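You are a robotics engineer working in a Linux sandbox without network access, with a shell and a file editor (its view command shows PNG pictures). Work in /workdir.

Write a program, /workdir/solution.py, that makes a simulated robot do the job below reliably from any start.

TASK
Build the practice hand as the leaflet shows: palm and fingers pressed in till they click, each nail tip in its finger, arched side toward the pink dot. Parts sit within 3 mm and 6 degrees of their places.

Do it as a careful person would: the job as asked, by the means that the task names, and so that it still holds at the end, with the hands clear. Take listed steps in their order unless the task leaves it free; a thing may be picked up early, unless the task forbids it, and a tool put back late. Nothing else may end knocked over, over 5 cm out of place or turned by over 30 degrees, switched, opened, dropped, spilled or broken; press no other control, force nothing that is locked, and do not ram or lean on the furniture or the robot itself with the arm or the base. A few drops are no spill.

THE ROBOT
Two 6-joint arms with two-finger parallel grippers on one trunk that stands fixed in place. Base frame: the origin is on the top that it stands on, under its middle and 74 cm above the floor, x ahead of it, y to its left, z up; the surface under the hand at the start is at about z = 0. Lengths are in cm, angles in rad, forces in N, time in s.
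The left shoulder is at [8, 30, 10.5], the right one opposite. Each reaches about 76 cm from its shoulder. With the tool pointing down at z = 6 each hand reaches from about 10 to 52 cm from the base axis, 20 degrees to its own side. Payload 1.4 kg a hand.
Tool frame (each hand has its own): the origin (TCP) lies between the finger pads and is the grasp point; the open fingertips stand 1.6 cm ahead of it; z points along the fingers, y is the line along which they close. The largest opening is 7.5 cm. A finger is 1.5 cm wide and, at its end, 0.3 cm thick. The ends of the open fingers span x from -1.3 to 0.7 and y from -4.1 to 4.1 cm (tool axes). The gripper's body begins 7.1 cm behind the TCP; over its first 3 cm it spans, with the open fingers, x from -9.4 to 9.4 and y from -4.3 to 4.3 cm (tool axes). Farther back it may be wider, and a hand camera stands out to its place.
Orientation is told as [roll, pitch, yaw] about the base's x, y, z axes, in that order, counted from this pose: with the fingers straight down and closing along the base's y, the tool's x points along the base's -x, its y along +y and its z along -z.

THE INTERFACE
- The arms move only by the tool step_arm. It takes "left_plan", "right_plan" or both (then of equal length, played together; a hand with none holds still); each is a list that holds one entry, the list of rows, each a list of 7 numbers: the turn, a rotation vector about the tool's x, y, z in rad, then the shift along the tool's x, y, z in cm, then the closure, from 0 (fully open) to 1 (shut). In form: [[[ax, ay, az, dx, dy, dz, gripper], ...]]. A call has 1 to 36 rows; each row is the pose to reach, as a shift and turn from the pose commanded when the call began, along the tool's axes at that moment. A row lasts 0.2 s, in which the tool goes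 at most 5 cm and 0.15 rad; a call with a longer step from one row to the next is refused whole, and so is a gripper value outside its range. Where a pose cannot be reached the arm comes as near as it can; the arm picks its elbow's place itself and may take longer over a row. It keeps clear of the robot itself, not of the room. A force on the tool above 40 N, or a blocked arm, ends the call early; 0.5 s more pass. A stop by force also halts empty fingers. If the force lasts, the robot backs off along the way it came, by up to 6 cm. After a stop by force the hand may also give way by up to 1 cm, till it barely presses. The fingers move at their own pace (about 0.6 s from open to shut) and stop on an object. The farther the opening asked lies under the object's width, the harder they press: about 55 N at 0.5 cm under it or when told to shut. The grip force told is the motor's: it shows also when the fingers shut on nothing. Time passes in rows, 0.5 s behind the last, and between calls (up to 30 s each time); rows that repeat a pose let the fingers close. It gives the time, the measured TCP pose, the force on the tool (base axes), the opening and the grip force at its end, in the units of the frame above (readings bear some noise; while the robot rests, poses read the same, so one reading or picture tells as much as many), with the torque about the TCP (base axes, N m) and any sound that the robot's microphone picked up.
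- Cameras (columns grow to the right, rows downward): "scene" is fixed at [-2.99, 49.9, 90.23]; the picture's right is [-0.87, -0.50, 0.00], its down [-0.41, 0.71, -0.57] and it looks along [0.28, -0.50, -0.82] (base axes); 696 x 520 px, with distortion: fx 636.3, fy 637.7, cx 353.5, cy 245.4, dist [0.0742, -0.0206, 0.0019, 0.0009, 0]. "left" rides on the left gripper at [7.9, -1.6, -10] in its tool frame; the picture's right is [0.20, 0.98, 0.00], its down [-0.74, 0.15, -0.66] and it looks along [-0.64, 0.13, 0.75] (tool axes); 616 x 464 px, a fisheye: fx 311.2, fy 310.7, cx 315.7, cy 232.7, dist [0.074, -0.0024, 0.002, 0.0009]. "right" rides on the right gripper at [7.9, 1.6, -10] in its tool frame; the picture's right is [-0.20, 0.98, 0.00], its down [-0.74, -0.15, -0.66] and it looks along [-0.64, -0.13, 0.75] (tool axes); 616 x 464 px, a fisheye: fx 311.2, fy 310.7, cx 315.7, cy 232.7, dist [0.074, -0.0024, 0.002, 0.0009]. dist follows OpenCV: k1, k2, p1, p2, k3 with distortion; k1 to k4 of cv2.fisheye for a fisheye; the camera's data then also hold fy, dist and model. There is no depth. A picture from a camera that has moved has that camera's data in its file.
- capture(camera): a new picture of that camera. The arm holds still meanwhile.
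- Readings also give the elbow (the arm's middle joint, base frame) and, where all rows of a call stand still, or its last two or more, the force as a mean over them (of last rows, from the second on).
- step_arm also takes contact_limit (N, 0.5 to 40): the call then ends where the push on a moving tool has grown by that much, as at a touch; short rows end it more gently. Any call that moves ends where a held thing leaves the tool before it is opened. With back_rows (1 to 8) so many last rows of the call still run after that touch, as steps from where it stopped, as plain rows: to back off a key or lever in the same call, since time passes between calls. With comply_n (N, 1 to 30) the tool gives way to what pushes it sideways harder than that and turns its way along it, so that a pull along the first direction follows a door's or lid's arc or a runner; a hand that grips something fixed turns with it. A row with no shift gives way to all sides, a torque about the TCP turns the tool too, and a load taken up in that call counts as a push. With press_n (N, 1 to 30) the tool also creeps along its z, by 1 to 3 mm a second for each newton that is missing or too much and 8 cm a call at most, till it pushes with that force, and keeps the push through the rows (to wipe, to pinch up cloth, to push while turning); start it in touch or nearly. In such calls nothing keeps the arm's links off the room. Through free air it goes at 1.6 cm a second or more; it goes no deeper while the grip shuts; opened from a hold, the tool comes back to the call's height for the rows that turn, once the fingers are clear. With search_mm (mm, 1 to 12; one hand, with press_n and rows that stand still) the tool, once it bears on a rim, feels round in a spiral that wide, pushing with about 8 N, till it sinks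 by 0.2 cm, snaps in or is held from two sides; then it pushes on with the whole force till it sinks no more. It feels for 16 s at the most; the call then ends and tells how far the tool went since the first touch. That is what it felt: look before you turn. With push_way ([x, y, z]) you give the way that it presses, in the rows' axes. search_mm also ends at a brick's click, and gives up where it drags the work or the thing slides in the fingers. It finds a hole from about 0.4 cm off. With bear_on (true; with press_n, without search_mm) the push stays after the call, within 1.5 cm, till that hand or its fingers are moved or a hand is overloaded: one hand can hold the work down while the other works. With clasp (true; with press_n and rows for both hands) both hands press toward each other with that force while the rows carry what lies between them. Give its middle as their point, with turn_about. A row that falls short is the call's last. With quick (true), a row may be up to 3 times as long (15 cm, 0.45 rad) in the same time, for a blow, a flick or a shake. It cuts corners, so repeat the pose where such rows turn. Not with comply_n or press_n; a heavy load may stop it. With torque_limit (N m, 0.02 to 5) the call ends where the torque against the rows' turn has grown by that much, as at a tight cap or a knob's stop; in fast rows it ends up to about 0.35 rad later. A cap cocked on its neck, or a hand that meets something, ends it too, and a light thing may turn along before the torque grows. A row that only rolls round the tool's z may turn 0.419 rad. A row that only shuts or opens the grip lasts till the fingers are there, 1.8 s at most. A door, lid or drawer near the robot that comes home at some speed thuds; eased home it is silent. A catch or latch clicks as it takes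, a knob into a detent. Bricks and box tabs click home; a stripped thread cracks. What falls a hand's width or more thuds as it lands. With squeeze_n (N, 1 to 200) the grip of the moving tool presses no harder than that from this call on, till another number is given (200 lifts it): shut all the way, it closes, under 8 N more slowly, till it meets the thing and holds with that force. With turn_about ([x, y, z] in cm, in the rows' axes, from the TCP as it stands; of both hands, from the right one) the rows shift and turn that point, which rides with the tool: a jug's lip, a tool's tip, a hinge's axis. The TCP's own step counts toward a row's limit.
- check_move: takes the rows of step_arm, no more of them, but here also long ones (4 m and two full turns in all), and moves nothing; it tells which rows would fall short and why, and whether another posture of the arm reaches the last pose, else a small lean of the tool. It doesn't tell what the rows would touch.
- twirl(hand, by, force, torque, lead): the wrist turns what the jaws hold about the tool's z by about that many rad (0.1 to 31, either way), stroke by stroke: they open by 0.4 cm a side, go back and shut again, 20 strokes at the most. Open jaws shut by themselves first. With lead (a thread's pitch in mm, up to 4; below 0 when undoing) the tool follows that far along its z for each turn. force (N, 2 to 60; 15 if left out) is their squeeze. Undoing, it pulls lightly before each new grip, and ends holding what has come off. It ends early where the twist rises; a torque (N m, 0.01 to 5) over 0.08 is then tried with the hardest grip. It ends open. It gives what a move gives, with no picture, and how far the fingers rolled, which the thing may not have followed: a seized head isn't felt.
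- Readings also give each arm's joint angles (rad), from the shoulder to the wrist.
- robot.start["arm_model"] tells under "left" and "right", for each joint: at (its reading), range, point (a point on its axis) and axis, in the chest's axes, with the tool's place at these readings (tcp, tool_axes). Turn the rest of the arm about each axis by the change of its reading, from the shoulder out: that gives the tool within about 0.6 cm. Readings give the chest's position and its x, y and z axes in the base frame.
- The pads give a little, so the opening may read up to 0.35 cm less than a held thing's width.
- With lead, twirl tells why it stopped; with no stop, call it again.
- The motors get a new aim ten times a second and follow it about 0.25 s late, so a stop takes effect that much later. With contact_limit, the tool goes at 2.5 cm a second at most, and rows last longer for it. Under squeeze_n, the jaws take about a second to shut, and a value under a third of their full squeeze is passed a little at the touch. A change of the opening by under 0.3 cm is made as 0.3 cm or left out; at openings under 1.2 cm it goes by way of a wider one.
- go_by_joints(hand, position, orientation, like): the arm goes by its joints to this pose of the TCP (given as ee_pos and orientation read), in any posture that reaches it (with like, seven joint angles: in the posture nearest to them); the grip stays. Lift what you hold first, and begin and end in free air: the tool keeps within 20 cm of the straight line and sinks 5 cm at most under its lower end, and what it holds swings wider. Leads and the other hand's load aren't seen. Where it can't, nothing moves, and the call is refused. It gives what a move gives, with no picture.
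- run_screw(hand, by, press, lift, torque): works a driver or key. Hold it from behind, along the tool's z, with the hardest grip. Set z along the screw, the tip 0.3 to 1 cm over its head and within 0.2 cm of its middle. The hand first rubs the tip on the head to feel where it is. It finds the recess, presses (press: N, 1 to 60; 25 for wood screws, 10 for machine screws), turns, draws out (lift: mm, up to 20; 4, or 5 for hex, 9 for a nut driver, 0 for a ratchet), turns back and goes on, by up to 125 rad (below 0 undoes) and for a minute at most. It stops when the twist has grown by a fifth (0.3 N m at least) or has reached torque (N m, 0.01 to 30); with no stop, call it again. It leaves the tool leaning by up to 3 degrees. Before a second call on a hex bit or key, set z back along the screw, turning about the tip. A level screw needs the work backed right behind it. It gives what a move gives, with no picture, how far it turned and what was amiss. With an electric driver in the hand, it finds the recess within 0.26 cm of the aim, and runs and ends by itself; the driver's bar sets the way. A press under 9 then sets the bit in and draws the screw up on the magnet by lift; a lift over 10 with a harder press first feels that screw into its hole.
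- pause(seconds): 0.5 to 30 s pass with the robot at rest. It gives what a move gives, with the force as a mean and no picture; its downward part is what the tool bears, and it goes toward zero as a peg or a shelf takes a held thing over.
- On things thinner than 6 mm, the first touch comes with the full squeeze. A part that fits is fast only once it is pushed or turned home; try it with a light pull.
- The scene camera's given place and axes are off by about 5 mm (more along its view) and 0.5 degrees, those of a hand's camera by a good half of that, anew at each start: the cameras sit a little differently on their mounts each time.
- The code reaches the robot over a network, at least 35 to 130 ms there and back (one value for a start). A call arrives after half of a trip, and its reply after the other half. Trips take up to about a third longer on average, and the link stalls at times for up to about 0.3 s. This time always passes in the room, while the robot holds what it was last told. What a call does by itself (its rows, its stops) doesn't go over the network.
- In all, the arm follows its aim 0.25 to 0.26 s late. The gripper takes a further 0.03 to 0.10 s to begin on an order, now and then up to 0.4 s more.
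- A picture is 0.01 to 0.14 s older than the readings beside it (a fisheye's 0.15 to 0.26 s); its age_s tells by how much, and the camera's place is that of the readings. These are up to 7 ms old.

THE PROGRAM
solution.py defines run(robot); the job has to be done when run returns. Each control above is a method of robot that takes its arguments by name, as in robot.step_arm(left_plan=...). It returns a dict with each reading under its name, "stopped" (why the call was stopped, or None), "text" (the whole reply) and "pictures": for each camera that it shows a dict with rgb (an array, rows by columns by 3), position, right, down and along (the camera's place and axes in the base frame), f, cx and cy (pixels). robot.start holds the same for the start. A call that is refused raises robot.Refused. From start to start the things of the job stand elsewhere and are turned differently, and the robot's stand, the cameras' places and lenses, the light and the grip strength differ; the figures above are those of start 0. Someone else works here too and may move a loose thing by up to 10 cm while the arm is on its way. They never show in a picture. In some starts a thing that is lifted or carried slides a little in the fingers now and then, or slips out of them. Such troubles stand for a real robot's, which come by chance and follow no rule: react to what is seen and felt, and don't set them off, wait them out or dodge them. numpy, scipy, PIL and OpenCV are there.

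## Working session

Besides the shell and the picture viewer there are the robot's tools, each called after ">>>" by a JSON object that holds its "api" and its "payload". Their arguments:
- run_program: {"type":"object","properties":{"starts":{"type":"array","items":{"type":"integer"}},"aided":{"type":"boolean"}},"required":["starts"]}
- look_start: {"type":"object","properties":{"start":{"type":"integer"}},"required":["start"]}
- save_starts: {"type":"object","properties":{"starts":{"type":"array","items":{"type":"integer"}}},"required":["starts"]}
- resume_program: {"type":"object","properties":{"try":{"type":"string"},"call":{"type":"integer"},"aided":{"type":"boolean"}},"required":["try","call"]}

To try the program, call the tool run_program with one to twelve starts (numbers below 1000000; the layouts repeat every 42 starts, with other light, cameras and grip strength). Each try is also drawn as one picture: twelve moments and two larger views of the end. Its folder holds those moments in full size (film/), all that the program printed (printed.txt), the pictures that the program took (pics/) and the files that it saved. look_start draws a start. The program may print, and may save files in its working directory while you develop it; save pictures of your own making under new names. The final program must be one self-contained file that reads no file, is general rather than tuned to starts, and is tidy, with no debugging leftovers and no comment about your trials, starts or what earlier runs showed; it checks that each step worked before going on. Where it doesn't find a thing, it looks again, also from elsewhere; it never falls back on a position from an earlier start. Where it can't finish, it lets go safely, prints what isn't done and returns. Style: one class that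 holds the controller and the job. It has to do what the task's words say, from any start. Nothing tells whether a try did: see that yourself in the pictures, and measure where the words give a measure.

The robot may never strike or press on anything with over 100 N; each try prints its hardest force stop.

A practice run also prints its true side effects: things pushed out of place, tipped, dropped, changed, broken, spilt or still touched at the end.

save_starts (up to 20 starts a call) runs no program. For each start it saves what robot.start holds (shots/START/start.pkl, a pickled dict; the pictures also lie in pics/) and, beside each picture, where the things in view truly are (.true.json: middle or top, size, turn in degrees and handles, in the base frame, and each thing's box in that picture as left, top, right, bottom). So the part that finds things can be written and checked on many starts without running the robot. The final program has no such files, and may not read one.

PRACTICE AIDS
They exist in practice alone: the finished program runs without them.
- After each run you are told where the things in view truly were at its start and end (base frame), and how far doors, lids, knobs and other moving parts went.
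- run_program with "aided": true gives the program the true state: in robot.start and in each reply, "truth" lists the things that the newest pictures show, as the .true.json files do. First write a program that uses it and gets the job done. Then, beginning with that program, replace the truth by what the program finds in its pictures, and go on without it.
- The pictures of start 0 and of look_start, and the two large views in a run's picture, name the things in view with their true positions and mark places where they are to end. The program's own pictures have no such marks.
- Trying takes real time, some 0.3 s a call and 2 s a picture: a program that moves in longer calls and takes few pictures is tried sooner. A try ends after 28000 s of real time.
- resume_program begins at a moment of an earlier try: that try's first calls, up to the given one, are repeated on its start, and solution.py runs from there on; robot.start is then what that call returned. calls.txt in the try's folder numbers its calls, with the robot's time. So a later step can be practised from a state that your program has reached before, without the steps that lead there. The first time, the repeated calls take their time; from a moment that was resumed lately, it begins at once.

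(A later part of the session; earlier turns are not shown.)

>>> {"api": "run_program", "payload": {"starts": [232,236,239,241,242,243,244,245,246,247,248,249], "aided": true}}

```text
start 232: the program ran to its end; ended at 1922 s after 924 calls; force stops 0; side effects: none; picture: runs/050_start232/film.png
truly, at the start (base frame, cm): wrist cuff middle [47.4, -4.6, 0.5], turned -109.0 degrees; wrist piece middle [17.3, 31.3, 1.5], turned 109.0 degrees; palm middle [34.2, 16.0, 1.7], turned 134.0 degrees; long finger middle [31.8, -35.9, 5.3], turned -89.0 degrees; medium finger middle [31.7, -23.3, 4.8], turned -89.0 degrees; medium finger middle [31.8, -31.7, 4.8], turned -89.0 degrees; short finger middle [37.4, -42.7, 0.9], turned 26.0 degrees; thumb middle [11.8, 6.6, 0.9], turned 3.0 degrees; finger rack middle [31.7, -27.5, 0.9], turned -89.0 degrees; practice hand leaflet middle [60.3, -33.1, 13.3], turned -105.0 degrees; tip rack middle [21.3, -17.6, 0.7], turned -120.0 degrees; hand stand middle [31.0, 0.0, 3.8], turned -90.0 degrees
truly, at the end (base frame, cm): wrist cuff middle [31.0, 0.0, 1.9], turned -92.0 degrees; wrist piece middle [31.0, 0.0, 3.9], turned 89.0 degrees; yellow nail tip middle [30.7, 1.1, 21.1], turned -90.0 degrees; purple nail tip middle [30.7, 3.3, 20.0], turned -91.0 degrees; teal nail tip middle [30.7, -1.1, 20.0], turned -90.0 degrees; blue nail tip middle [30.7, -3.3, 18.5], turned -90.0 degrees; red nail tip middle [30.8, 7.1, 14.7], turned -91.0 degrees; palm middle [31.0, 1.3, 9.4], turned -90.0 degrees; long finger middle [31.0, 1.1, 16.9], turned -90.0 degrees; medium finger middle [31.0, 3.3, 16.4], turned -91.0 degrees; medium finger middle [31.0, -1.1, 16.4], turned -90.0 degrees; short finger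 middle [31.0, -3.3, 15.6], turned -90.0 degrees; thumb middle [31.0, 6.5, 11.8], turned -91.0 degrees; finger rack middle [31.7, -27.4, 0.9], turned -89.0 degrees; practice hand leaflet middle [60.3, -33.1, 13.3], turned -105.0 degrees; tip rack middle [21.3, -17.7, 0.7], turned -120.0 degrees
The hand is built.
ODD

start 236: the program ran to its end; ended at 2470 s after 1135 calls; force stops 0; side effects: none; picture: runs/050_start236/film.png
truly, at the start (base frame, cm): wrist cuff middle [41.9, 24.6, 0.5], turned 111.0 degrees; wrist piece middle [30.4, -5.8, 1.5], turned -25.0 degrees; yellow nail tip middle [22.2, -8.0, 2.2], turned -112.0 degrees; purple nail tip middle [17.2, -20.6, 2.2], turned -112.0 degrees; teal nail tip middle [21.0, -11.1, 2.2], turned -112.0 degrees; blue nail tip middle [18.5, -17.4, 2.2], turned -112.0 degrees; red nail tip middle [19.7, -14.3, 2.2], turned -112.0 degrees; palm middle [51.1, 12.1, 1.7], turned 32.0 degrees; long finger middle [43.7, -27.7, 5.3], turned -88.0 degrees; medium finger middle [43.4, -15.1, 4.8], turned -88.0 degrees; medium finger middle [43.6, -23.5, 4.8], turned -88.0 degrees; short finger middle [29.9, -29.0, 0.9], turned -26.0 degrees; thumb middle [49.8, -3.3, 0.9], turned 108.0 degrees; finger rack middle [43.5, -19.3, 0.9], turned -88.0 degrees; hand stand middle [36.0, 5.0, 3.8], turned -90.0 degrees; tip rack middle [19.7, -14.3, 0.7], turned -112.0 degrees
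truly, at the end (base frame, cm): wrist cuff middle [36.1, 5.0, 1.9], turned 90.0 degrees; wrist piece middle [36.0, 5.0, 3.9], turned -89.0 degrees; yellow nail tip middle [35.7, 6.1, 21.1], turned -89.0 degrees; purple nail tip middle [35.7, 8.3, 20.0], turned -91.0 degrees; teal nail tip middle [35.8, 3.9, 20.0], turned -90.0 degrees; blue nail tip middle [35.8, 1.7, 18.5], turned -89.0 degrees; red nail tip middle [35.7, 12.1, 14.7], turned -91.0 degrees; palm middle [36.0, 6.3, 9.4], turned -90.0 degrees; long finger middle [36.0, 6.1, 16.9], turned -89.0 degrees; medium finger middle [36.0, 8.3, 16.4], turned -91.0 degrees; medium finger middle [36.0, 3.9, 16.4], turned -90.0 degrees; short finger middle [36.0, 1.7, 15.6], turned -89.0 degrees; thumb middle [36.0, 11.5, 11.8], turned -91.0 degrees; finger rack middle [43.5, -19.3, 0.9], turned -88.0 degrees; tip rack middle [21.3, -14.7, 0.7], turned -116.0 degrees
palm: the jaws don't get to the palm
teal nail: the jaws didn't close on the teal nail
blue nail: the blue nail isn't where it was
blue nail: the blue nail slipped out of the right hand
The hand is built.
ODD

start 239: the program ran to its end; ended at 1918 s after 897 calls; force stops 0; side effects: none; picture: runs/050_start239/film.png
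truly, at the start (base frame, cm): wrist cuff middle [57.4, 27.7, 0.5], turned -34.0 degrees; wrist piece middle [36.1, 19.3, 1.5], turned -143.0 degrees; yellow nail tip middle [28.0, -9.0, 2.2], turned -121.0 degrees; teal nail tip middle [26.3, -12.0, 2.2], turned -121.0 degrees; red nail tip middle [24.6, -14.9, 2.2], turned -121.0 degrees; palm middle [32.5, 36.7, 1.7], turned -119.0 degrees; long finger middle [37.8, -27.0, 5.3], turned -92.0 degrees; medium finger middle [38.3, -14.5, 4.8], turned -92.0 degrees; medium finger middle [38.0, -22.8, 4.8], turned -92.0 degrees; short finger middle [47.7, -14.4, 0.9], turned -42.0 degrees; thumb middle [23.9, 2.7, 0.9], turned 18.0 degrees; finger rack middle [38.1, -18.7, 0.9], turned -92.0 degrees; tip rack middle [24.6, -14.9, 0.7], turned -121.0 degrees; hand stand middle [36.0, 5.0, 3.8], turned -90.0 degrees; practice hand leaflet middle [67.3, -27.4, 13.3], turned -97.0 degrees
truly, at the end (base frame, cm): wrist cuff middle [36.0, 5.0, 1.9], turned -89.0 degrees; wrist piece middle [36.0, 5.0, 3.9], turned 91.0 degrees; yellow nail tip middle [35.7, 6.1, 21.1], turned -91.0 degrees; purple nail tip middle [35.8, 8.3, 20.0], turned -88.0 degrees; teal nail tip middle [35.7, 3.9, 20.0], turned -90.0 degrees; blue nail tip middle [35.7, 1.7, 18.5], turned -91.0 degrees; red nail tip middle [35.7, 12.1, 14.7], turned -89.0 degrees; palm middle [36.0, 6.3, 9.4], turned -90.0 degrees; long finger middle [36.0, 6.1, 16.9], turned -91.0 degrees; medium finger middle [36.0, 8.3, 16.4], turned -88.0 degrees; medium finger middle [36.0, 3.9, 16.4], turned -91.0 degrees; short finger middle [36.0, 1.7, 15.6], turned -91.0 degrees; thumb middle [36.0, 11.5, 11.8], turned -89.0 degrees; finger rack middle [38.1, -18.7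, 0.9], turned -92.0 degrees; tip rack middle [24.6, -14.9, 0.7], turned -120.0 degrees
The hand is built.
ODD

start 241: the program ran to its end; ended at 1885 s after 861 calls; force stops 0; side effects: none; picture: runs/050_start241/film.png
truly, at the start (base frame, cm): wrist cuff middle [42.2, 13.1, 0.5], turned 74.0 degrees; wrist piece middle [54.1, 14.4, 1.5], turned -149.0 degrees; yellow nail tip middle [28.9, -9.7, 2.2], turned -98.0 degrees; purple nail tip middle [27.0, -23.2, 2.2], turned -98.0 degrees; teal nail tip middle [28.4, -13.1, 2.2], turned -98.0 degrees; blue nail tip middle [27.4, -19.8, 2.2], turned -98.0 degrees; red nail tip middle [27.9, -16.4, 2.2], turned -98.0 degrees; palm middle [30.5, 21.6, 1.7], turned 177.0 degrees; long finger middle [35.3, -22.2, 5.3], turned -94.0 degrees; medium finger middle [36.2, -9.7, 4.8], turned -94.0 degrees; medium finger middle [35.6, -18.0, 4.8], turned -94.0 degrees; short finger middle [11.9, -12.6, 0.9], turned -85.0 degrees; thumb middle [45.2, 2.4, 0.9], turned 156.0 degrees; practice hand leaflet middle [54.5, -31.0, 13.3], turned -93.0 degrees; finger rack middle [35.9, -13.8, 0.9], turned -94.0 degrees; tip rack middle [27.9, -16.4, 0.7], turned -98.0 degrees
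truly, at the end (base frame, cm): wrist cuff middle [31.0, 5.0, 1.9], turned 90.0 degrees; wrist piece middle [31.0, 5.0, 3.9], turned 90.0 degrees; yellow nail tip middle [30.7, 6.1, 21.1], turned -90.0 degrees; purple nail tip middle [30.8, 8.3, 20.0], turned -89.0 degrees; teal nail tip middle [30.7, 3.9, 20.0], turned -91.0 degrees; blue nail tip middle [30.7, 1.7, 18.5], turned -91.0 degrees; red nail tip middle [30.8, 12.1, 14.7], turned -90.0 degrees; palm middle [31.0, 6.3, 9.4], turned -90.0 degrees; long finger middle [31.0, 6.1, 16.9], turned -90.0 degrees; medium finger middle [31.0, 8.3, 16.4], turned -89.0 degrees; medium finger middle [31.0, 3.9, 16.4], turned -91.0 degrees; short finger middle [31.0, 1.7, 15.6], turned -91.0 degrees; thumb middle [31.0, 11.5, 11.8], turned -90.0 degrees; practice hand leaflet middle [54.5, -31.0, 13.3], turned -93.0 degrees; tip rack middle [27.6, -16.2, 0.7], turned -102.0 degrees
short finger: the jaws didn't close on the short finger
The hand is built.
ODD

start 242: the program ran to its end; ended at 1923 s after 928 calls; force stops 0; side effects: none; picture: runs/050_start242/film.png
truly, at the start (base frame, cm): wrist cuff middle [15.8, 8.0, 0.5], turned -36.0 degrees; yellow nail tip middle [24.5, -19.9, 2.2], turned -74.0 degrees; purple nail tip middle [28.2, -33.0, 2.2], turned -74.0 degrees; teal nail tip middle [25.4, -23.2, 2.2], turned -74.0 degrees; blue nail tip middle [27.3, -29.7, 2.2], turned -74.0 degrees; red nail tip middle [26.4, -26.5, 2.2], turned -74.0 degrees; palm middle [42.2, 17.1, 1.7], turned 101.0 degrees; long finger middle [35.3, -32.7, 5.3], turned -95.0 degrees; medium finger middle [36.4, -20.2, 4.8], turned -95.0 degrees; medium finger middle [35.7, -28.6, 4.8],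 turned -95.0 degrees; short finger middle [19.0, -1.2, 0.9], turned 139.0 degrees; thumb middle [43.4, -5.0, 0.9], turned -25.0 degrees; finger rack middle [36.1, -24.4, 0.9], turned -95.0 degrees; tip rack middle [26.4, -26.5, 0.7], turned -74.0 degrees; practice hand leaflet middle [59.2, -30.9, 13.3], turned -90.0 degrees; hand stand middle [31.0, -5.0, 3.8], turned -90.0 degrees
truly, at the end (base frame, cm): wrist cuff middle [31.0, -5.0, 1.9], turned -90.0 degrees; wrist piece middle [31.0, -4.9, 3.9], turned -90.0 degrees; yellow nail tip middle [30.8, -3.9, 21.1], turned -91.0 degrees; purple nail tip middle [30.8, -1.7, 20.0], turned -92.0 degrees; teal nail tip middle [30.7, -6.0, 20.0], turned -91.0 degrees; blue nail tip middle [30.7, -8.2, 18.5], turned -91.0 degrees; red nail tip middle [30.8, 2.1, 14.7], turned -89.0 degrees; palm middle [31.0, -3.7, 9.4], turned -91.0 degrees; long finger middle [31.0, -3.9, 16.9], turned -91.0 degrees; medium finger middle [31.1, -1.7, 16.4], turned -92.0 degrees; medium finger middle [31.0, -6.1, 16.4], turned -91.0 degrees; short finger middle [31.0, -8.3, 15.6], turned -91.0 degrees; thumb middle [31.1, 1.6, 11.8], turned -89.0 degrees; tip rack middle [26.4, -26.5, 0.7], turned -72.0 degrees; finger rack middle [36.1, -24.4, 0.9], turned -95.0 degrees; practice hand leaflet middle [59.2, -30.9, 13.3], turned -90.0 degrees
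The hand is built.
ODD

start 243: the program ran to its end; ended at 1810 s after 850 calls; force stops 0; side effects: none; picture: runs/050_start243/film.png
truly, at the start (base frame, cm): wrist cuff middle [26.4, 24.1, 0.5], turned 170.0 degrees; wrist piece middle [44.1, 28.9, 1.5], turned 133.0 degrees; yellow nail tip middle [28.3, -13.0, 2.2], turned -73.0 degrees; purple nail tip middle [32.4, -25.9, 2.2], turned -73.0 degrees; teal nail tip middle [29.3, -16.2, 2.2], turned -73.0 degrees; blue nail tip middle [31.4, -22.7, 2.2], turned -73.0 degrees; red nail tip middle [30.3, -19.4, 2.2], turned -73.0 degrees; palm middle [24.2, 37.2, 1.7], turned 36.0 degrees; long finger middle [47.8, -29.0, 5.3], turned -69.0 degrees; medium finger middle [43.3, -17.2, 4.8], turned -69.0 degrees; medium finger middle [46.3, -25.1, 4.8], turned -69.0 degrees; short finger middle [27.0, -1.7, 0.9], turned 30.0 degrees; finger rack middle [44.8, -21.2, 0.9], turned -69.0 degrees; tip rack middle [30.3, -19.4, 0.7], turned -73.0 degrees; hand stand middle [36.0, 5.0, 3.8], turned -90.0 degrees; practice hand leaflet middle [67.4, -11.0, 13.3], turned -95.0 degrees
truly, at the end (base frame, cm): wrist cuff middle [36.1, 5.0, 1.9], turned 90.0 degrees; wrist piece middle [36.0, 5.0, 3.9], turned 91.0 degrees; yellow nail tip middle [35.7, 6.1, 21.1], turned -90.0 degrees; purple nail tip middle [35.7, 8.3, 20.0], turned -91.0 degrees; teal nail tip middle [35.7, 3.9, 20.0], turned -90.0 degrees; blue nail tip middle [35.8, 1.7, 18.5], turned -90.0 degrees; red nail tip middle [35.7, 12.1, 14.7], turned -90.0 degrees; palm middle [36.0, 6.3, 9.4], turned -90.0 degrees; long finger middle [36.0, 6.1, 16.9], turned -90.0 degrees; medium finger middle [36.0, 8.3, 16.4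], turned -91.0 degrees; medium finger middle [36.0, 3.9, 16.4], turned -90.0 degrees; short finger middle [36.0, 1.7, 15.6], turned -90.0 degrees; thumb middle [36.0, 11.5, 11.8], turned -90.0 degrees; tip rack middle [30.4, -19.5, 0.7], turned -72.0 degrees; finger rack middle [44.9, -21.1, 0.9], turned -69.0 degrees
The hand is built.
ODD

start 244: the program ran to its end; ended at 4457 s after 1989 calls; force stops 0; side effects: none; picture: runs/050_start244/film.png
truly, at the start (base frame, cm): wrist cuff middle [22.4, 18.6, 0.5], turned 14.0 degrees; wrist piece middle [28.4, 52.2, 1.5], turned -63.0 degrees; yellow nail tip middle [26.2, -1.0, 2.2], turned -98.0 degrees; purple nail tip middle [24.4, -14.5, 2.2], turned -98.0 degrees; blue nail tip middle [24.8, -11.1, 2.2], turned -98.0 degrees; red nail tip middle [25.3, -7.7, 2.2], turned -98.0 degrees; palm middle [23.9, 31.8, 1.7], turned -45.0 degrees; long finger middle [41.3, -13.8, 5.3], turned -89.0 degrees; medium finger middle [41.1, -1.2, 4.8], turned -89.0 degrees; medium finger middle [41.2, -9.6, 4.8], turned -89.0 degrees; short finger middle [54.3, -0.9, 0.9], turned -57.0 degrees; thumb middle [54.2, 7.7, 0.9], turned -96.0 degrees; hand stand middle [36.0, 15.0, 3.8], turned -90.0 degrees; finger rack middle [41.2, -5.4, 0.9], turned -89.0 degrees; tip rack middle [25.3, -7.7, 0.7], turned -98.0 degrees; practice hand leaflet middle [70.1, -6.9, 13.3], turned -87.0 degrees
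truly, at the end (base frame, cm): wrist cuff middle [20.6, 29.8, 1.9], turned -104.0 degrees; wrist piece middle [20.6, 29.8, 3.9], turned 76.0 degrees; yellow nail tip middle [20.6, 30.9, 21.1], turned -104.0 degrees; purple nail tip middle [21.1, 33.0, 20.0], turned -104.0 degrees; teal nail tip middle [20.0, 28.8, 20.0], turned -105.0 degrees; blue nail tip middle [13.5, 34.2, 0.2], turned -59.0 degrees; red nail tip middle [22.1, 36.7, 14.7], turned -104.0 degrees; palm middle [20.9, 31.0, 9.4], turned -105.0 degrees; long finger middle [20.9, 30.8, 16.9], turned -105.0 degrees; medium finger middle [21.4, 32.9, 16.4], turned -104.0 degrees; medium finger middle [20.3, 28.7, 16.4], turned -105.0 degrees; short finger middle [19.8, 26.5, 15.6], turned -105.0 degrees; thumb middle [22.2, 36.1, 11.8], turned -104.0 degrees; hand stand middle [20.6, 29.7, 3.8], turned -104.0 degrees
blue nail: no way to take the blue nail
blue nail: no way to take the blue nail
blue nail: no way to take the blue nail
blue nail: no way to take the blue nail
blue nail: no way to take the blue nail
the blue nail couldn't be put in its place
Not done: blue nail
ODD blu:-59,-77,-182/45/90

start 245: the program ran to its end; ended at 2021 s after 923 calls; force stops 0; side effects: none; picture: runs/050_start245/film.png
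truly, at the start (base frame, cm): wrist cuff middle [52.0, 9.0, 0.5], turned -23.0 degrees; wrist piece middle [26.5, 29.5, 1.5], turned 37.0 degrees; yellow nail tip middle [27.4, -14.4, 2.2], turned -88.0 degrees; purple nail tip middle [27.8, -28.0, 2.2], turned -88.0 degrees; teal nail tip middle [27.5, -17.8, 2.2], turned -88.0 degrees; blue nail tip middle [27.7, -24.6, 2.2], turned -88.0 degrees; red nail tip middle [27.6, -21.2, 2.2], turned -88.0 degrees; palm middle [41.8, 24.5, 1.7], turned 55.0 degrees; long finger middle [37.9, -35.0, 5.3], turned -121.0 degrees; medium finger middle [44.5, -24.2, 4.8], turned -121.0 degrees; medium finger middle [40.1, -31.4, 4.8], turned -121.0 degrees; short finger middle [24.7, 0.3, 0.9], turned 120.0 degrees; thumb middle [19.0, -10.9, 0.9], turned -180.0 degrees; finger rack middle [42.3, -27.8, 0.9], turned -121.0 degrees; tip rack middle [27.6, -21.2, 0.7], turned -88.0 degrees; practice hand leaflet middle [66.4, -22.5, 13.3], turned -102.0 degrees
truly, at the end (base frame, cm): wrist cuff middle [36.1, 0.0, 1.9], turned -89.0 degrees; wrist piece middle [36.1, -0.1, 3.9], turned -89.0 degrees; yellow nail tip middle [35.7, 1.0, 21.1], turned -89.0 degrees; purple nail tip middle [35.7, 3.2, 20.0], turned -89.0 degrees; teal nail tip middle [35.8, -1.2, 20.0], turned -89.0 degrees; blue nail tip middle [35.8, -3.4, 18.5], turned -89.0 degrees; red nail tip middle [35.7, 7.1, 14.7], turned -89.0 degrees; palm middle [36.0, 1.3, 9.4], turned -89.0 degrees; long finger middle [36.0, 1.0, 16.9], turned -89.0 degrees; medium finger middle [36.0, 3.2, 16.4], turned -89.0 degrees; medium finger middle [36.1, -1.2, 16.4], turned -89.0 degrees; short finger middle [36.1, -3.4, 15.6], turned -89.0 degrees; thumb middle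 [35.9, 6.5, 11.8], turned -89.0 degrees; finger rack middle [42.2, -27.8, 0.9], turned -121.0 degrees; tip rack middle [28.3, -21.2, 0.7], turned -86.0 degrees
The hand is built.
ODD

start 246: the program ran to its end; ended at 2010 s after 904 calls; force stops 0; side effects: none; picture: runs/050_start246/film.png
truly, at the start (base frame, cm): wrist cuff middle [19.3, 7.6, 0.5], turned -51.0 degrees; wrist piece middle [16.4, 17.3, 1.5], turned 109.0 degrees; yellow nail tip middle [17.8, -13.2, 2.2], turned -57.0 degrees; purple nail tip middle [25.2, -24.6, 2.2], turned -57.0 degrees; teal nail tip middle [19.6, -16.0, 2.2], turned -57.0 degrees; blue nail tip middle [23.4, -21.7, 2.2], turned -57.0 degrees; red nail tip middle [21.5, -18.9, 2.2], turned -57.0 degrees; palm middle [42.5, 23.8, 1.7], turned -1.0 degrees; long finger middle [35.2, -26.4, 5.3], turned -99.0 degrees; medium finger middle [37.1, -13.9, 4.8], turned -99.0 degrees; medium finger middle [35.9, -22.3, 4.8], turned -99.0 degrees; short finger middle [45.8, 6.0, 0.9], turned 20.0 degrees; thumb middle [37.3, -30.1, 0.9], turned 114.0 degrees; finger rack middle [36.5, -18.1, 0.9], turned -99.0 degrees; tip rack middle [21.5, -18.9, 0.7], turned -57.0 degrees; practice hand leaflet middle [63.3, -19.1, 13.3], turned -81.0 degrees
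truly, at the end (base frame, cm): wrist cuff middle [31.0, 5.0, 1.9], turned -90.0 degrees; wrist piece middle [31.0, 5.0, 3.9], turned 90.0 degrees; yellow nail tip middle [30.7, 6.1, 21.1], turned -90.0 degrees; purple nail tip middle [30.8, 8.3, 20.0], turned -91.0 degrees; teal nail tip middle [30.7, 3.9, 20.0], turned -90.0 degrees; blue nail tip middle [30.7, 1.7, 18.5], turned -91.0 degrees; palm middle [31.0, 6.3, 9.4], turned -90.0 degrees; long finger middle [31.0, 6.1, 16.9], turned -90.0 degrees; medium finger middle [31.0, 8.3, 16.4], turned -91.0 degrees; medium finger middle [31.0, 3.9, 16.4], turned -90.0 degrees; short finger middle [31.0, 1.7, 15.6], turned -91.0 degrees; finger rack middle [36.4, -18.1, 0.9], turned -99.0 degrees; tip rack middle [21.4, -18.8, 0.7], turned -58.0 degrees
The hand is built.
ODD

start 247: the program ran to its end; ended at 1778 s after 877 calls; force stops 0; side effects: none; picture: runs/050_start247/film.png
truly, at the start (base frame, cm): wrist cuff middle [16.5, -2.0, 0.5], turned -27.0 degrees; wrist piece middle [36.1, 21.9, 1.5], turned -98.0 degrees; yellow nail tip middle [26.3, -7.7, 2.2], turned -84.0 degrees; purple nail tip middle [27.8, -21.2, 2.2], turned -84.0 degrees; teal nail tip middle [26.7, -11.1, 2.2], turned -84.0 degrees; blue nail tip middle [27.5, -17.8, 2.2], turned -84.0 degrees; red nail tip middle [27.1, -14.4, 2.2], turned -84.0 degrees; palm middle [51.9, 23.5, 1.7], turned -104.0 degrees; long finger middle [37.4, -28.7, 5.3], turned -111.0 degrees; medium finger middle [41.9, -16.9, 4.8], turned -111.0 degrees; medium finger middle [38.9, -24.7, 4.8], turned -111.0 degrees; short finger middle [48.8, 7.7, 0.9], turned 97.0 degrees; thumb middle [24.9, 19.5, 0.9], turned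 140.0 degrees; finger rack middle [40.4, -20.8, 0.9], turned -111.0 degrees; tip rack middle [27.1, -14.4, 0.7], turned -84.0 degrees; hand stand middle [36.0, 5.0, 3.8], turned -90.0 degrees
truly, at the end (base frame, cm): wrist cuff middle [36.0, 5.0, 1.9], turned -90.0 degrees; wrist piece middle [36.0, 5.0, 3.9], turned -90.0 degrees; yellow nail tip middle [35.8, 6.1, 21.1], turned -89.0 degrees; purple nail tip middle [35.7, 8.3, 20.0], turned -90.0 degrees; teal nail tip middle [35.8, 3.9, 20.0], turned -90.0 degrees; blue nail tip middle [35.8, 1.7, 18.5], turned -90.0 degrees; red nail tip middle [35.7, 12.1, 14.7], turned -89.0 degrees; palm middle [36.0, 6.3, 9.4], turned -90.0 degrees; long finger middle [36.0, 6.1, 16.9], turned -89.0 degrees; medium finger middle [36.0, 8.3, 16.4], turned -90.0 degrees; medium finger middle [36.0, 3.9, 16.4], turned -90.0 degrees; short finger middle [36.1, 1.7, 15.6], turned -90.0 degrees; thumb middle [36.0, 11.5, 11.8], turned -89.0 degrees; finger rack middle [40.4, -20.8, 0.9], turned -111.0 degrees; tip rack middle [26.9, -14.5, 0.7], turned -82.0 degrees
The hand is built.
ODD

start 248: the program ran to its end; ended at 17663 s after 7868 calls; force stops 0; side effects: none; picture: runs/050_start248/film.png
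truly, at the start (base frame, cm): wrist cuff middle [8.2, 12.8, 0.5], turned 118.0 degrees; wrist piece middle [18.9, 24.3, 1.5], turned 149.0 degrees; yellow nail tip middle [14.3, -9.7, 2.2], turned -96.0 degrees; purple nail tip middle [13.0, -23.2, 2.2], turned -96.0 degrees; teal nail tip middle [14.0, -13.1, 2.2], turned -96.0 degrees; blue nail tip middle [13.3, -19.9, 2.2], turned -96.0 degrees; red nail tip middle [13.6, -16.5, 2.2], turned -96.0 degrees; palm middle [34.3, 31.1, 1.7], turned -15.0 degrees; long finger middle [31.1, -31.6, 5.3], turned -90.0 degrees; medium finger middle [31.0, -19.0, 4.8], turned -90.0 degrees; medium finger middle [31.0, -27.4, 4.8], turned -90.0 degrees; short finger middle [9.8, -3.7, 0.9], turned -123.0 degrees; thumb middle [27.7, -11.7, 1.0], turned 135.0 degrees; practice hand leaflet middle [54.6, -28.6, 13.3], turned -81.0 degrees; finger rack middle [31.0, -23.2, 0.9], turned -90.0 degrees; tip rack middle [13.6, -16.5, 0.7], turned -96.0 degrees
truly, at the end (base frame, cm): wrist cuff middle [20.4, -1.6, 1.9], turned 127.0 degrees; wrist piece middle [20.4, -1.6, 3.9], turned -54.0 degrees; yellow nail tip middle [30.0, -17.5, 3.9], turned -167.0 degrees; purple nail tip middle [18.1, 0.8, 20.0], turned 126.0 degrees; teal nail tip middle [16.0, -20.8, 0.2], turned 107.0 degrees; blue nail tip middle [35.9, -17.3, 3.3], turned -109.0 degrees; red nail tip middle [15.8, 3.8, 14.7], turned -53.0 degrees; palm middle [19.6, -0.6, 9.4], turned -53.0 degrees; long finger middle [19.8, -0.7, 16.9], turned -53.0 degrees; medium finger middle [18.5, 1.0, 16.4], turned -54.0 degrees; medium finger middle [21.1, -2.5, 16.4], turned -54.0 degrees; short finger middle [22.4, -4.3, 15.6], turned -54.0 degrees; thumb middle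 [16.5, 3.6, 11.8], turned -53.0 degrees; practice hand leaflet middle [54.6, -28.6, 13.3], turned -81.0 degrees; finger rack middle [31.0, -23.2, 0.9], turned -89.0 degrees; tip rack middle [30.5, -17.3, 2.5], turned 4.0 degrees
blue nail: the blue nail wasn't found
blue nail: the blue nail wasn't found
blue nail: the blue nail wasn't found
blue nail: the blue nail wasn't found
blue nail: the blue nail wasn't found
the yellow nail couldn't be put in its place
Not done: yellow nail, teal nail, blue nail
ODD red:0,-2,1/1/7 pur:0,-1,1/-180/7 yel:196,-13,-171/-113/150 tea:118,-145,-197/161/90 blu:185,36,-151/-55/90

start 249: the program ran to its end; ended at 1773 s after 873 calls; force stops 0; side effects: none; picture: runs/050_start249/film.png
truly, at the start (base frame, cm): wrist cuff middle [27.9, 36.7, 0.5], turned -170.0 degrees; wrist piece middle [50.1, 35.5, 1.5], turned -112.0 degrees; yellow nail tip middle [25.4, -10.9, 2.2], turned -100.0 degrees; purple nail tip middle [23.1, -24.3, 2.2], turned -100.0 degrees; teal nail tip middle [24.9, -14.3, 2.2], turned -100.0 degrees; blue nail tip middle [23.7, -21.0, 2.2], turned -100.0 degrees; red nail tip middle [24.3, -17.6, 2.2], turned -100.0 degrees; palm middle [38.4, 22.0, 1.7], turned -81.0 degrees; long finger middle [37.3, -26.8, 5.3], turned -86.0 degrees; medium finger middle [36.5, -14.2, 4.8], turned -86.0 degrees; medium finger middle [37.0, -22.6, 4.8], turned -86.0 degrees; short finger middle [26.3, 2.6, 0.9], turned -50.0 degrees; thumb middle [52.7, 11.9, 0.9], turned 69.0 degrees; finger rack middle [36.8, -18.4, 0.9], turned -86.0 degrees; tip rack middle [24.3, -17.6, 0.7], turned -100.0 degrees; practice hand leaflet middle [63.2, -19.4, 13.3], turned -105.0 degrees
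truly, at the end (base frame, cm): wrist cuff middle [36.0, 5.0, 1.9], turned 90.0 degrees; wrist piece middle [36.0, 5.0, 3.9], turned 91.0 degrees; yellow nail tip middle [35.7, 6.1, 21.1], turned -91.0 degrees; purple nail tip middle [35.7, 8.3, 20.0], turned -88.0 degrees; teal nail tip middle [35.7, 3.9, 20.0], turned -90.0 degrees; blue nail tip middle [35.7, 1.7, 18.5], turned -90.0 degrees; red nail tip middle [35.7, 12.1, 14.7], turned -89.0 degrees; palm middle [36.0, 6.3, 9.4], turned -90.0 degrees; long finger middle [36.0, 6.1, 16.9], turned -91.0 degrees; medium finger middle [36.0, 8.3, 16.4], turned -88.0 degrees; medium finger middle [36.0, 3.9, 16.4], turned -90.0 degrees; short finger middle [36.0, 1.7, 15.6], turned -90.0 degrees; thumb middle [36.0, 11.5, 11.8], turned -89.0 degrees; finger rack middle [36.8, -18.5, 0.9], turned -86.0 degrees; tip rack middle [24.3, -17.7, 0.7], turned -101.0 degrees
The hand is built.
ODD
```

```bash
cd /workdir/dev; cat seg.sh; grep -n "TRUE\|checkpoint" ../runs/050_start244/log.txt | cut -c1-120; grep -n "TRUE\|checkpoint" ../runs/050_start248/log.txt | cut -c1-120
```

```text
#!/bin/bash
# seg.sh run_startK from_checkpoint [lines]
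sed -E 's/ [lr]:[a-z ]{3,4}[0-9]+\/[0-9]+//g' /workdir/runs/$1/log.txt | awk -v a="== checkpoint $2" 'index($0,a)==1{f=1} f' | sed -E 's/ +/ /g; s/close_in miss/ci/; s/ strain / s/' | awk '{ if ($1=="look" || $1=="ci") printf "%s;", $0; else print $0 }' | head -${3:-60} | cut -c1-${W:-260}
20:== checkpoint survey: call 61 t=132
40:== checkpoint cuff: call 101 t=207
41:   TRUE cuff 0,0,0/1/0 stand [36.0, 15.0] -90.0
63:== checkpoint wrist piece: call 147 t=293
64:   TRUE wrist piece 0,0,0/1/0 stand [36.0, 15.0] -90.0
107:== checkpoint palm: call 235 t=492
108:   TRUE palm 0,0,0/0/0 stand [36.0, 15.0] -90.0
141:== checkpoint index finger: call 292 t=604
142:   TRUE index finger 0,0,1/0/0 stand [36.0, 15.0] -90.0
170:== checkpoint middle finger: call 341 t=694
171:   TRUE middle finger 0,0,0/0/0 stand [36.0, 15.0] -90.0
200:== checkpoint ring finger: call 389 t=784
201:   TRUE ring finger -0,0,1/-1/0 stand [36.0, 15.0] -90.0
242:== checkpoint thumb: call 479 t=991
243:   TRUE thumb 1,0,0/0/0 stand [36.0, 15.0] -90.0
293:== checkpoint short finger: call 582 t=1204
294:   TRUE short finger 0,0,0/0/0 stand [36.0, 15.0] -90.0
477:== checkpoint red nail: call 927 t=2071
478:   TRUE red nail 50,109,-144/-22/90 stand [36.0, 15.0] -90.0
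514:== checkpoint purple nail: call 999 t=2212
515:   TRUE purple nail 0,0,1/0/0 stand [36.0, 15.0] -90.0
546:== checkpoint yellow nail: call 1062 t=2334
547:   TRUE yellow nail 0,0,1/0/0 stand [36.0, 15.0] -90.0
577:== checkpoint teal nail: call 1123 t=2458
578:   TRUE teal nail -0,0,1/-1/0 stand [36.0, 15.0] -90.0
610:== checkpoint blue nail: call 1188 t=2603
611:   TRUE blue nail 0,0,1/0/0 stand [36.0, 15.0] -90.0
798:== checkpoint red nail: call 1593 t=3495
799:   TRUE red nail -1,1,1/0/0 stand [20.6, 29.7] -104.0
803:== checkpoint red nail: call 1596 t=3502
804:   TRUE red nail -1,1,1/0/0 stand [20.6, 29.7] -104.0
807:== checkpoint purple nail: call 1599 t=3508
808:   TRUE purple nail -0,0,1/0/0 stand [20.6, 29.7] -104.0
890:== checkpoint yellow nail: call 1750 t=3860
891:   TRUE yellow nail -1,0,1/0/0 stand [20.6, 29.7] -104.0
920:== checkpoint teal nail: call 1802 t=3975
921:   TRUE teal nail -1,-0,1/-1/0 stand [20.6, 29.7] -104.0
993:== checkpoint blue nail: call 1949 t=4326
994:   TRUE blue nail -59,-77,-182/45/90 stand [20.6, 29.7] -104.0
1031:== checkpoint blue nail: call 1987 t=4451
1032:   TRUE blue nail -59,-77,-182/45/90 stand [20.6, 29.7] -104.0
28:== checkpoint survey: call 85 t=187
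49:== checkpoint cuff: call 128 t=265
50:   TRUE cuff 0,0,0/0/0 stand [26.0, 0.0] -90.0
69:== checkpoint wrist piece: call 169 t=338
70:   TRUE wrist piece 0,0,0/0/0 stand [26.0, 0.0] -90.0
107:== checkpoint palm: call 248 t=506
108:   TRUE palm 0,0,0/0/0 stand [26.0, 0.0] -90.0
141:== checkpoint index finger: call 305 t=602
142:   TRUE index finger 0,0,1/-1/0 stand [26.0, 0.0] -90.0
168:== checkpoint middle finger: call 349 t=674
169:   TRUE middle finger 0,0,0/1/0 stand [26.0, 0.0] -90.0
197:== checkpoint ring finger: call 394 t=754
198:   TRUE ring finger 0,0,1/0/0 stand [26.0, 0.0] -90.0
230:== checkpoint thumb: call 458 t=891
231:   TRUE thumb 1,0,0/0/0 stand [26.0, 0.0] -90.0
292:== checkpoint short finger: call 577 t=1163
293:   TRUE short finger 0,0,0/0/0 stand [26.0, 0.0] -90.0
327:== checkpoint red nail: call 645 t=1338
328:   TRUE red nail 0,0,1/0/0 stand [26.0, 0.0] -90.0
474:== checkpoint purple nail: call 939 t=1956
475:   TRUE purple nail 0,0,1/-180/0 stand [26.0, 0.0] -90.0
801:== checkpoint yellow nail: call 2047 t=4486
802:   TRUE yellow nail 197,-13,-171/-126/150 stand [20.4, -1.6] -54.0
1143:== checkpoint teal nail: call 3209 t=7097
1144:   TRUE teal nail 118,-145,-197/161/90 stand [20.4, -1.6] -54.0
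1488:== checkpoint blue nail: call 4386 t=9756
1489:   TRUE blue nail 185,36,-151/-55/90 stand [20.4, -1.6] -54.0
1829:== checkpoint yellow nail: call 5544 t=12346
1830:   TRUE yellow nail 196,-13,-171/-114/150 stand [20.4, -1.6] -54.0
2171:== checkpoint teal nail: call 6705 t=15014
2172:   TRUE teal nail 118,-145,-197/161/90 stand [20.4, -1.6] -54.0
2511:== checkpoint blue nail: call 7866 t=17659
2512:   TRUE blue nail 185,36,-151/-55/90 stand [20.4, -1.6] -54.0
```

```bash
cd /workdir/dev; ls -la --time-style=full-iso ../runs/050_start2*/log.txt | awk '{print $7,$9}'; W=230 ./seg.sh 050_start244 "short finger" 100
```

```text
02:13:02.893742353 ../runs/050_start232/log.txt
02:22:01.105762024 ../runs/050_start236/log.txt
02:13:09.345742589 ../runs/050_start239/log.txt
02:15:06.109746856 ../runs/050_start241/log.txt
02:13:06.517742485 ../runs/050_start242/log.txt
02:12:20.021740786 ../runs/050_start243/log.txt
02:54:04.221832312 ../runs/050_start244/log.txt
02:17:23.609751882 ../runs/050_start245/log.txt
02:17:13.485751512 ../runs/050_start246/log.txt
02:09:58.397735610 ../runs/050_start247/log.txt
05:17:44.178147365 ../runs/050_start248/log.txt
02:10:40.369737144 ../runs/050_start249/log.txt
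== checkpoint short finger: call 582 t=1204
 TRUE short finger 0,0,0/0/0 stand [36.0, 15.0] -90.0
 search 121 tip r+2.4/83,2.3/76
 look 122 tip ra q0.84 try0 s2; look 123 tip ra q0.82 try0 s8; way 285 204
pick red nail left 3.9 tool z [ 0. 0.342 -0.94 ] y [-1. 0. 0.]
 look 124 tip ra q0.84 try0 s1; way 277 188
 ci 2.2 [ 0.12 -0.839 -2.01 ]; ci 0 [ 0.097 0.293 -1.617]; ci 0 [-1.12 0.214 1.205]; grasp width 0.99 1.0
 look 125 tip ra q0.83 try0 s2; look 126 tip ra q0.84 tryj0.00 s3; look 127 tip ra q0.54 tryj0.85 s62; jam [471. 264.]
 look 128 red na q0.75 try0 s0;held 0.9 False
 look 129 red na q0.76 try0 s10; look 130 red na q0.77 try0 s20; peck 0 miss ( -0.2 -0.9 -2.7|-0.7 0.3 -0.3) off ( 0.5 -3.4 1.3|-0.2 0.2 -1.3)
 look 131 red na q0.79 try1 s18; peck 1 miss ( 0.7 1.5 5.5| 1.0 -0.2 -0.1) off ( 0.4 -2.1 -0.3|-11.6 0.7 -0.2)
 look 132 red na q0.77 try1 s22; peck 2 miss ( -1.4 1.6 5.7| 1.3 -0.2 0.1) off ( -1.7 -0.6 -0.3|-5.7 2.0 -2.1)
 look 133 red na q0.76 try1 s18; peck 3 miss ( 1.9 0.9 5.5| 1.1 -0.1 0.1) off ( 0.9 -1.7 -0.6|-7.1 1.2 -0.0)
 look 134 red na q0.70 try0 s14; peck 4 miss ( -0.3 -0.2 5.6| 1.1 -0.4 -0.1) off ( -1.0 -0.1 -1.0|-0.4 0.9 0.1)
 wriggle 1 ( -0.9 0.8 -1.1|-0.5 0.7 3.0)
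 ! 640 step_arm stopped in row 4 (left hand): the held thing left the tool; the commanded pose is now the measured one {'heard': 'thud', 'stopped in row 4 (left hand)': 'the held thing left the tool; the commanded pose is now the 
red nail: the red nail slipped out of the left hand
 look 135 red na q0.20 try8 s3;red nail: the red nail doesn't show in its place
 search 136 red n+2.0/70,2.0/70
 search 137 red n+2.2/68,2.1/68
 look 138 red na q0.68 try0 s0; arch [0.68 0.62 0.52 0.6 ] -> [ 0. -0.06 -0.16 -0.08]
shove left 12.2 [-4.631 -0.879 0. ] (-37.9 0.2 4.3| 0.2 36.6 -0.1)
 look 139 red na q0.67 try0 s1; arch [0.66 0.72 0.52 0.53] -> [ 0. -0. -0.31 -0.21]
 ci 2.2 [-0.624 0.22 0.223]; ci 0 [-0.384 0.767 -1.586]; search 140 red n+2.0/60,2.0/60
 look 141 red na q0.60 try8 s0; arch [0.6 0.56 0.63 0.69] -> [ 0. -0.04 0.03 0.09]
red nail: the red nail is the other way round
shove left 11.4 [-4.815 -0.748 0. ] (-42.4 -0.1 7.3|-0.2 67.0 0.0)
 look 142 red na q0.61 try8a s6; arch [0.67 0.69 0.47 0.49] -> [ 0. -0.05 -0.33 -0.27]
 ci 2.2 [-0.208 0.63 0.029]; ci 0 [-0.672 -0.288 -2.668]; search 143 red n+1.8/60,1.8/60
 look 144 red na q0.65 try8a s3; arch [0.74 0.74 0.57 0.57] -> [ 0. 0. -0.16 -0.16]
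shove left 11.3 [-6.671 -3.234 0. ] (-65.8 -1.5 11.6|-1.0 42.1 -0.1)
 look 145 red na q0.63 try8a s9; arch [0.63 0.58 0.52 0.55] -> [ 0. -0.05 -0.28 -0.25]
 ci 2.2 [ 0.45 0.473 -0.671]; ci 0 [-1.089 0.986 -5.586]; ci 0 [-0.793 0.43 -5.201]; ci 0 [ 1.134 0.156 -5.548]; ci 0 [-0.71 -0.417 -5.47 ]; search 146 red n+1.9/57,1.9/57
 look 147 red na q0.55 try8 s0; arch [0.54 0.57 0.59 0.54] -> [ 0. 0.03 0.05 -0. ]
red nail: the red nail is the other way round
shove left 9.4 [ 0.853 -7.78 0. ] (-38.7 0.0 59.1| 0.0 58.4 0.0)
 look 148 red na q0.59 try8a s4; arch [0.63 0.62 0.52 0.55] -> [ 0. -0.06 -0.16 -0.1 ]
 ci 2.2 [-1.425 -0.327 -0.339]; ci 0 [ 0.364 -0.884 -2.027]; search 149 red n-1.3/49,1.3/47
 search 150 red n+1.9/68,1.9/67
 search 151 red n+1.8/66,1.8/66
 look 152 red na q0.66 try0 s0; arch [0.67 0.65 0.46 0.52] -> [ 0. -0.02 -0.21 -0.15]
pick red nail left 21.4 tool z [ 0.208 -0.978 0. ] y [ 0. 0. -1.]
 look 153 red na q0.49 try8a s3; arch [0.73 0.73 0.57 0.57] -> [ 0. -0.02 -0.37 -0.32]
red nail: no room for the jaws at the red nail
shove left 9.8 [-6.646 -5.32 0. ] (-12.8 -0.4 63.0| 1.7 -63.3 -0.0)
 look 154 red na q0.69 try0 s2; arch [0.71 0.68 0.51 0.58] -> [ 0. -0.04 -0.57 -0.45]
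 ci 2.2 [-0.424 0.283 1.02 ]; ci 0 [-0.022 -1.936 -1.808]; search 155 
 search 156 red n+1.9/64,1.9/66
 search 157 red n+2.0/69,2.0/69
 look 158 red na q0.69 try0 s1; arch [0.71 0.63 0.48 0.29] -> [ 0. -0.07 -0.22 -0.41]
pick red nail left 22.3 tool z [ 0.208 -0.978 0. ] y [ 0. 0. -1.]
 look 159 red na q0.62 try8a s8; arch [0.71 0.71 0.54 0.54] -> [ 0. -0.07 -0.38 -0.58]
red nail: no room for the jaws at the red nail
shove left 9.5 [-4.359 -9.554 0. ] ( 13.8 0.5 85.9|-0.0 0.7 0.0)
 look 160 red na q0.73 try0 s9; arch [0.72 0.75 0.56 0.58] -> [ 0. -0.04 -0.55 -0.72]
 ci 2.2 [ 0.775 -1.051 -1.582]; ci 0 [-0.895 1.311 -1.687]; search 161 red n+2.1/68,2.1/67
 look 162 red na q0.68 try0 s1; arch [0.7 0.68 0.49 0.56] -> [ 0. -0.02 -0.22 -0.15]
pick red nail left 22.2 tool z [ 0. -1. 0.] y [ 0. 0. -1.]
 look 163 red na q0.71 try0 s17; arch [0.75 0.75 0.57 0.57] -> [ 0. -0.02 -0.4 -0.33]
 ci 2.2 [-0.518 0.075 0.107]; ci 0 [-0.502 -0.097 -4.93 ]; ci 0 [ 0.968 -0.808 -4.302]; grasp width 3.44 3.52
 look 164 red na q0.72 try0 s1; arch [0.73 0.73 0.48 0.48] -> [ 0. -0.02 -0.65 -0.58]
held inf 19.3
 look 165 red na q0.77 try0 s0; arch [0.77 0.77 0.57 0.57] -> [ 0. -0.02 -0.85 -0.78]
 look 166 red na q0.76 try6a s6; arch [0.77 0.73 0.54 0.54] -> [ 0. -0.06 -1.07 -1. ]
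 ci 2.2 [-0.201 1.487 1.158]; ci 0 [-0.313 -1.797 -0.982]; ci 0 [-1.074 0.949 1.506]; ci 0 [ 1.841 0.832 -1.809]; ci 0 [-0.944 -2.192 0.552]; grasp width 1.1 1.2
 look 167 red na q0.67 try0 s2; arch [0.68 0.61 0.53 0.35] -> [ 0. -0.13 -1.22 -1.34]
held inf 14.9
 look 168 red na q0.58 try10 s4; arch [0.6 0.58 0.4 0.5 ] -> [ 0. -0.15 -1.41 -1.43]
 look 169 red na q0.59 try8 s7; arch [0.57 0.52 0.48 0.42] -> [ 0. -0.2 -1.5 -1.58]
 ci 2.2 [-1.281 -4.001 -1.663]; ci 2.2 [1.479 1.207 0.526]; ci 0 [-2.2 -0.982 -0.989]; ci 0 [-0.129 -0.174 1.019]; grasp width 0.21 0.32
 look 170 red na q0.76 try0 s2; arch [0.75 0.53 0.71 0.55] -> [ 0. -0.42 -1.55 -1.78]
held inf 11.2
 look 171 red na q0.73 try0 s15; arch [0.75 0.75 0.73 0.73] -> [ 0. -0.42 -1.57 -1.8 ]
 ci 2.2 [-1.458 0.412 -1.128]; ci 0 [ 0.439 -0.667 -1.033]; grasp width 0.25 0.32
 look 172 red na q0.76 try0 s4; arch [0.77 0.77 0.76 0.76] -> [ 0. -0.42 -1.58 -1.81]
held inf 7.3
 look 173 red na q0.75 try0 s1; arch [0.79 0.72 0.68 0.63] -> [ 0. -0.49 -1.68 -1.97]
 ci 2.2 [-0.882 1.237 -0.432]; ci 0 [ 0.097 -1.453 0.955]; ci 0 [ 0.168 -0.709 0.057]; grasp width 0.95 1.0
 look 174 red na q0.77 try0 s1; arch [0.76 0.57 0.64 0.6 ] -> [ 0. -0.68 -1.8 -2.13]
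held 1.3 False
 look 175 red na q0.72 try8n s41; arch [0.72 0.56 0.6 0.52] -> [ 0. -0.83 -1.92 -2.33]
 ! 874 step_arm stopped in row 17 (left hand): the held thing left the tool; the commanded pose is now the measured one {'heard': 'thud', 'stopped in row 17 (left hand)': 'the held thing left the tool; the commanded pose is now th
red nail: the red nail slipped out of the left hand
 look 176 red na q0.18 try8 s4;red nail: the red nail doesn't show in its place
 search 177 red n+1.7/60,1.7/60
 search 178 red n-1.3/43,1.3/43
 search 179 
 search 180 red n+2.1/72,2.1/74
 search 181 red n-1.7/55,1.7/55
 search 182 red n-1.6/57,1.6/56
 search 183 red n+2.0/67,2.0/67
 search 184 red n-1.5/55,1.5/55
red nail: the red nail wasn't found
 search 185 tip r+2.4/78,2.4/78
 look 186 tip ra q0.82 try0 s2; look 187 tip ra q0.83 try0 s4; way 265 146
 lean 0.06 0.15
 search 188 tip r+2.3/78,2.3/78
 look 189 tip ra q0.81 try0 s1; look 190 tip ra q0.84 try0 s3; way 256 148
 lean 0.04 0.14
 search 191 red n+2.1/67,2.1/67
```

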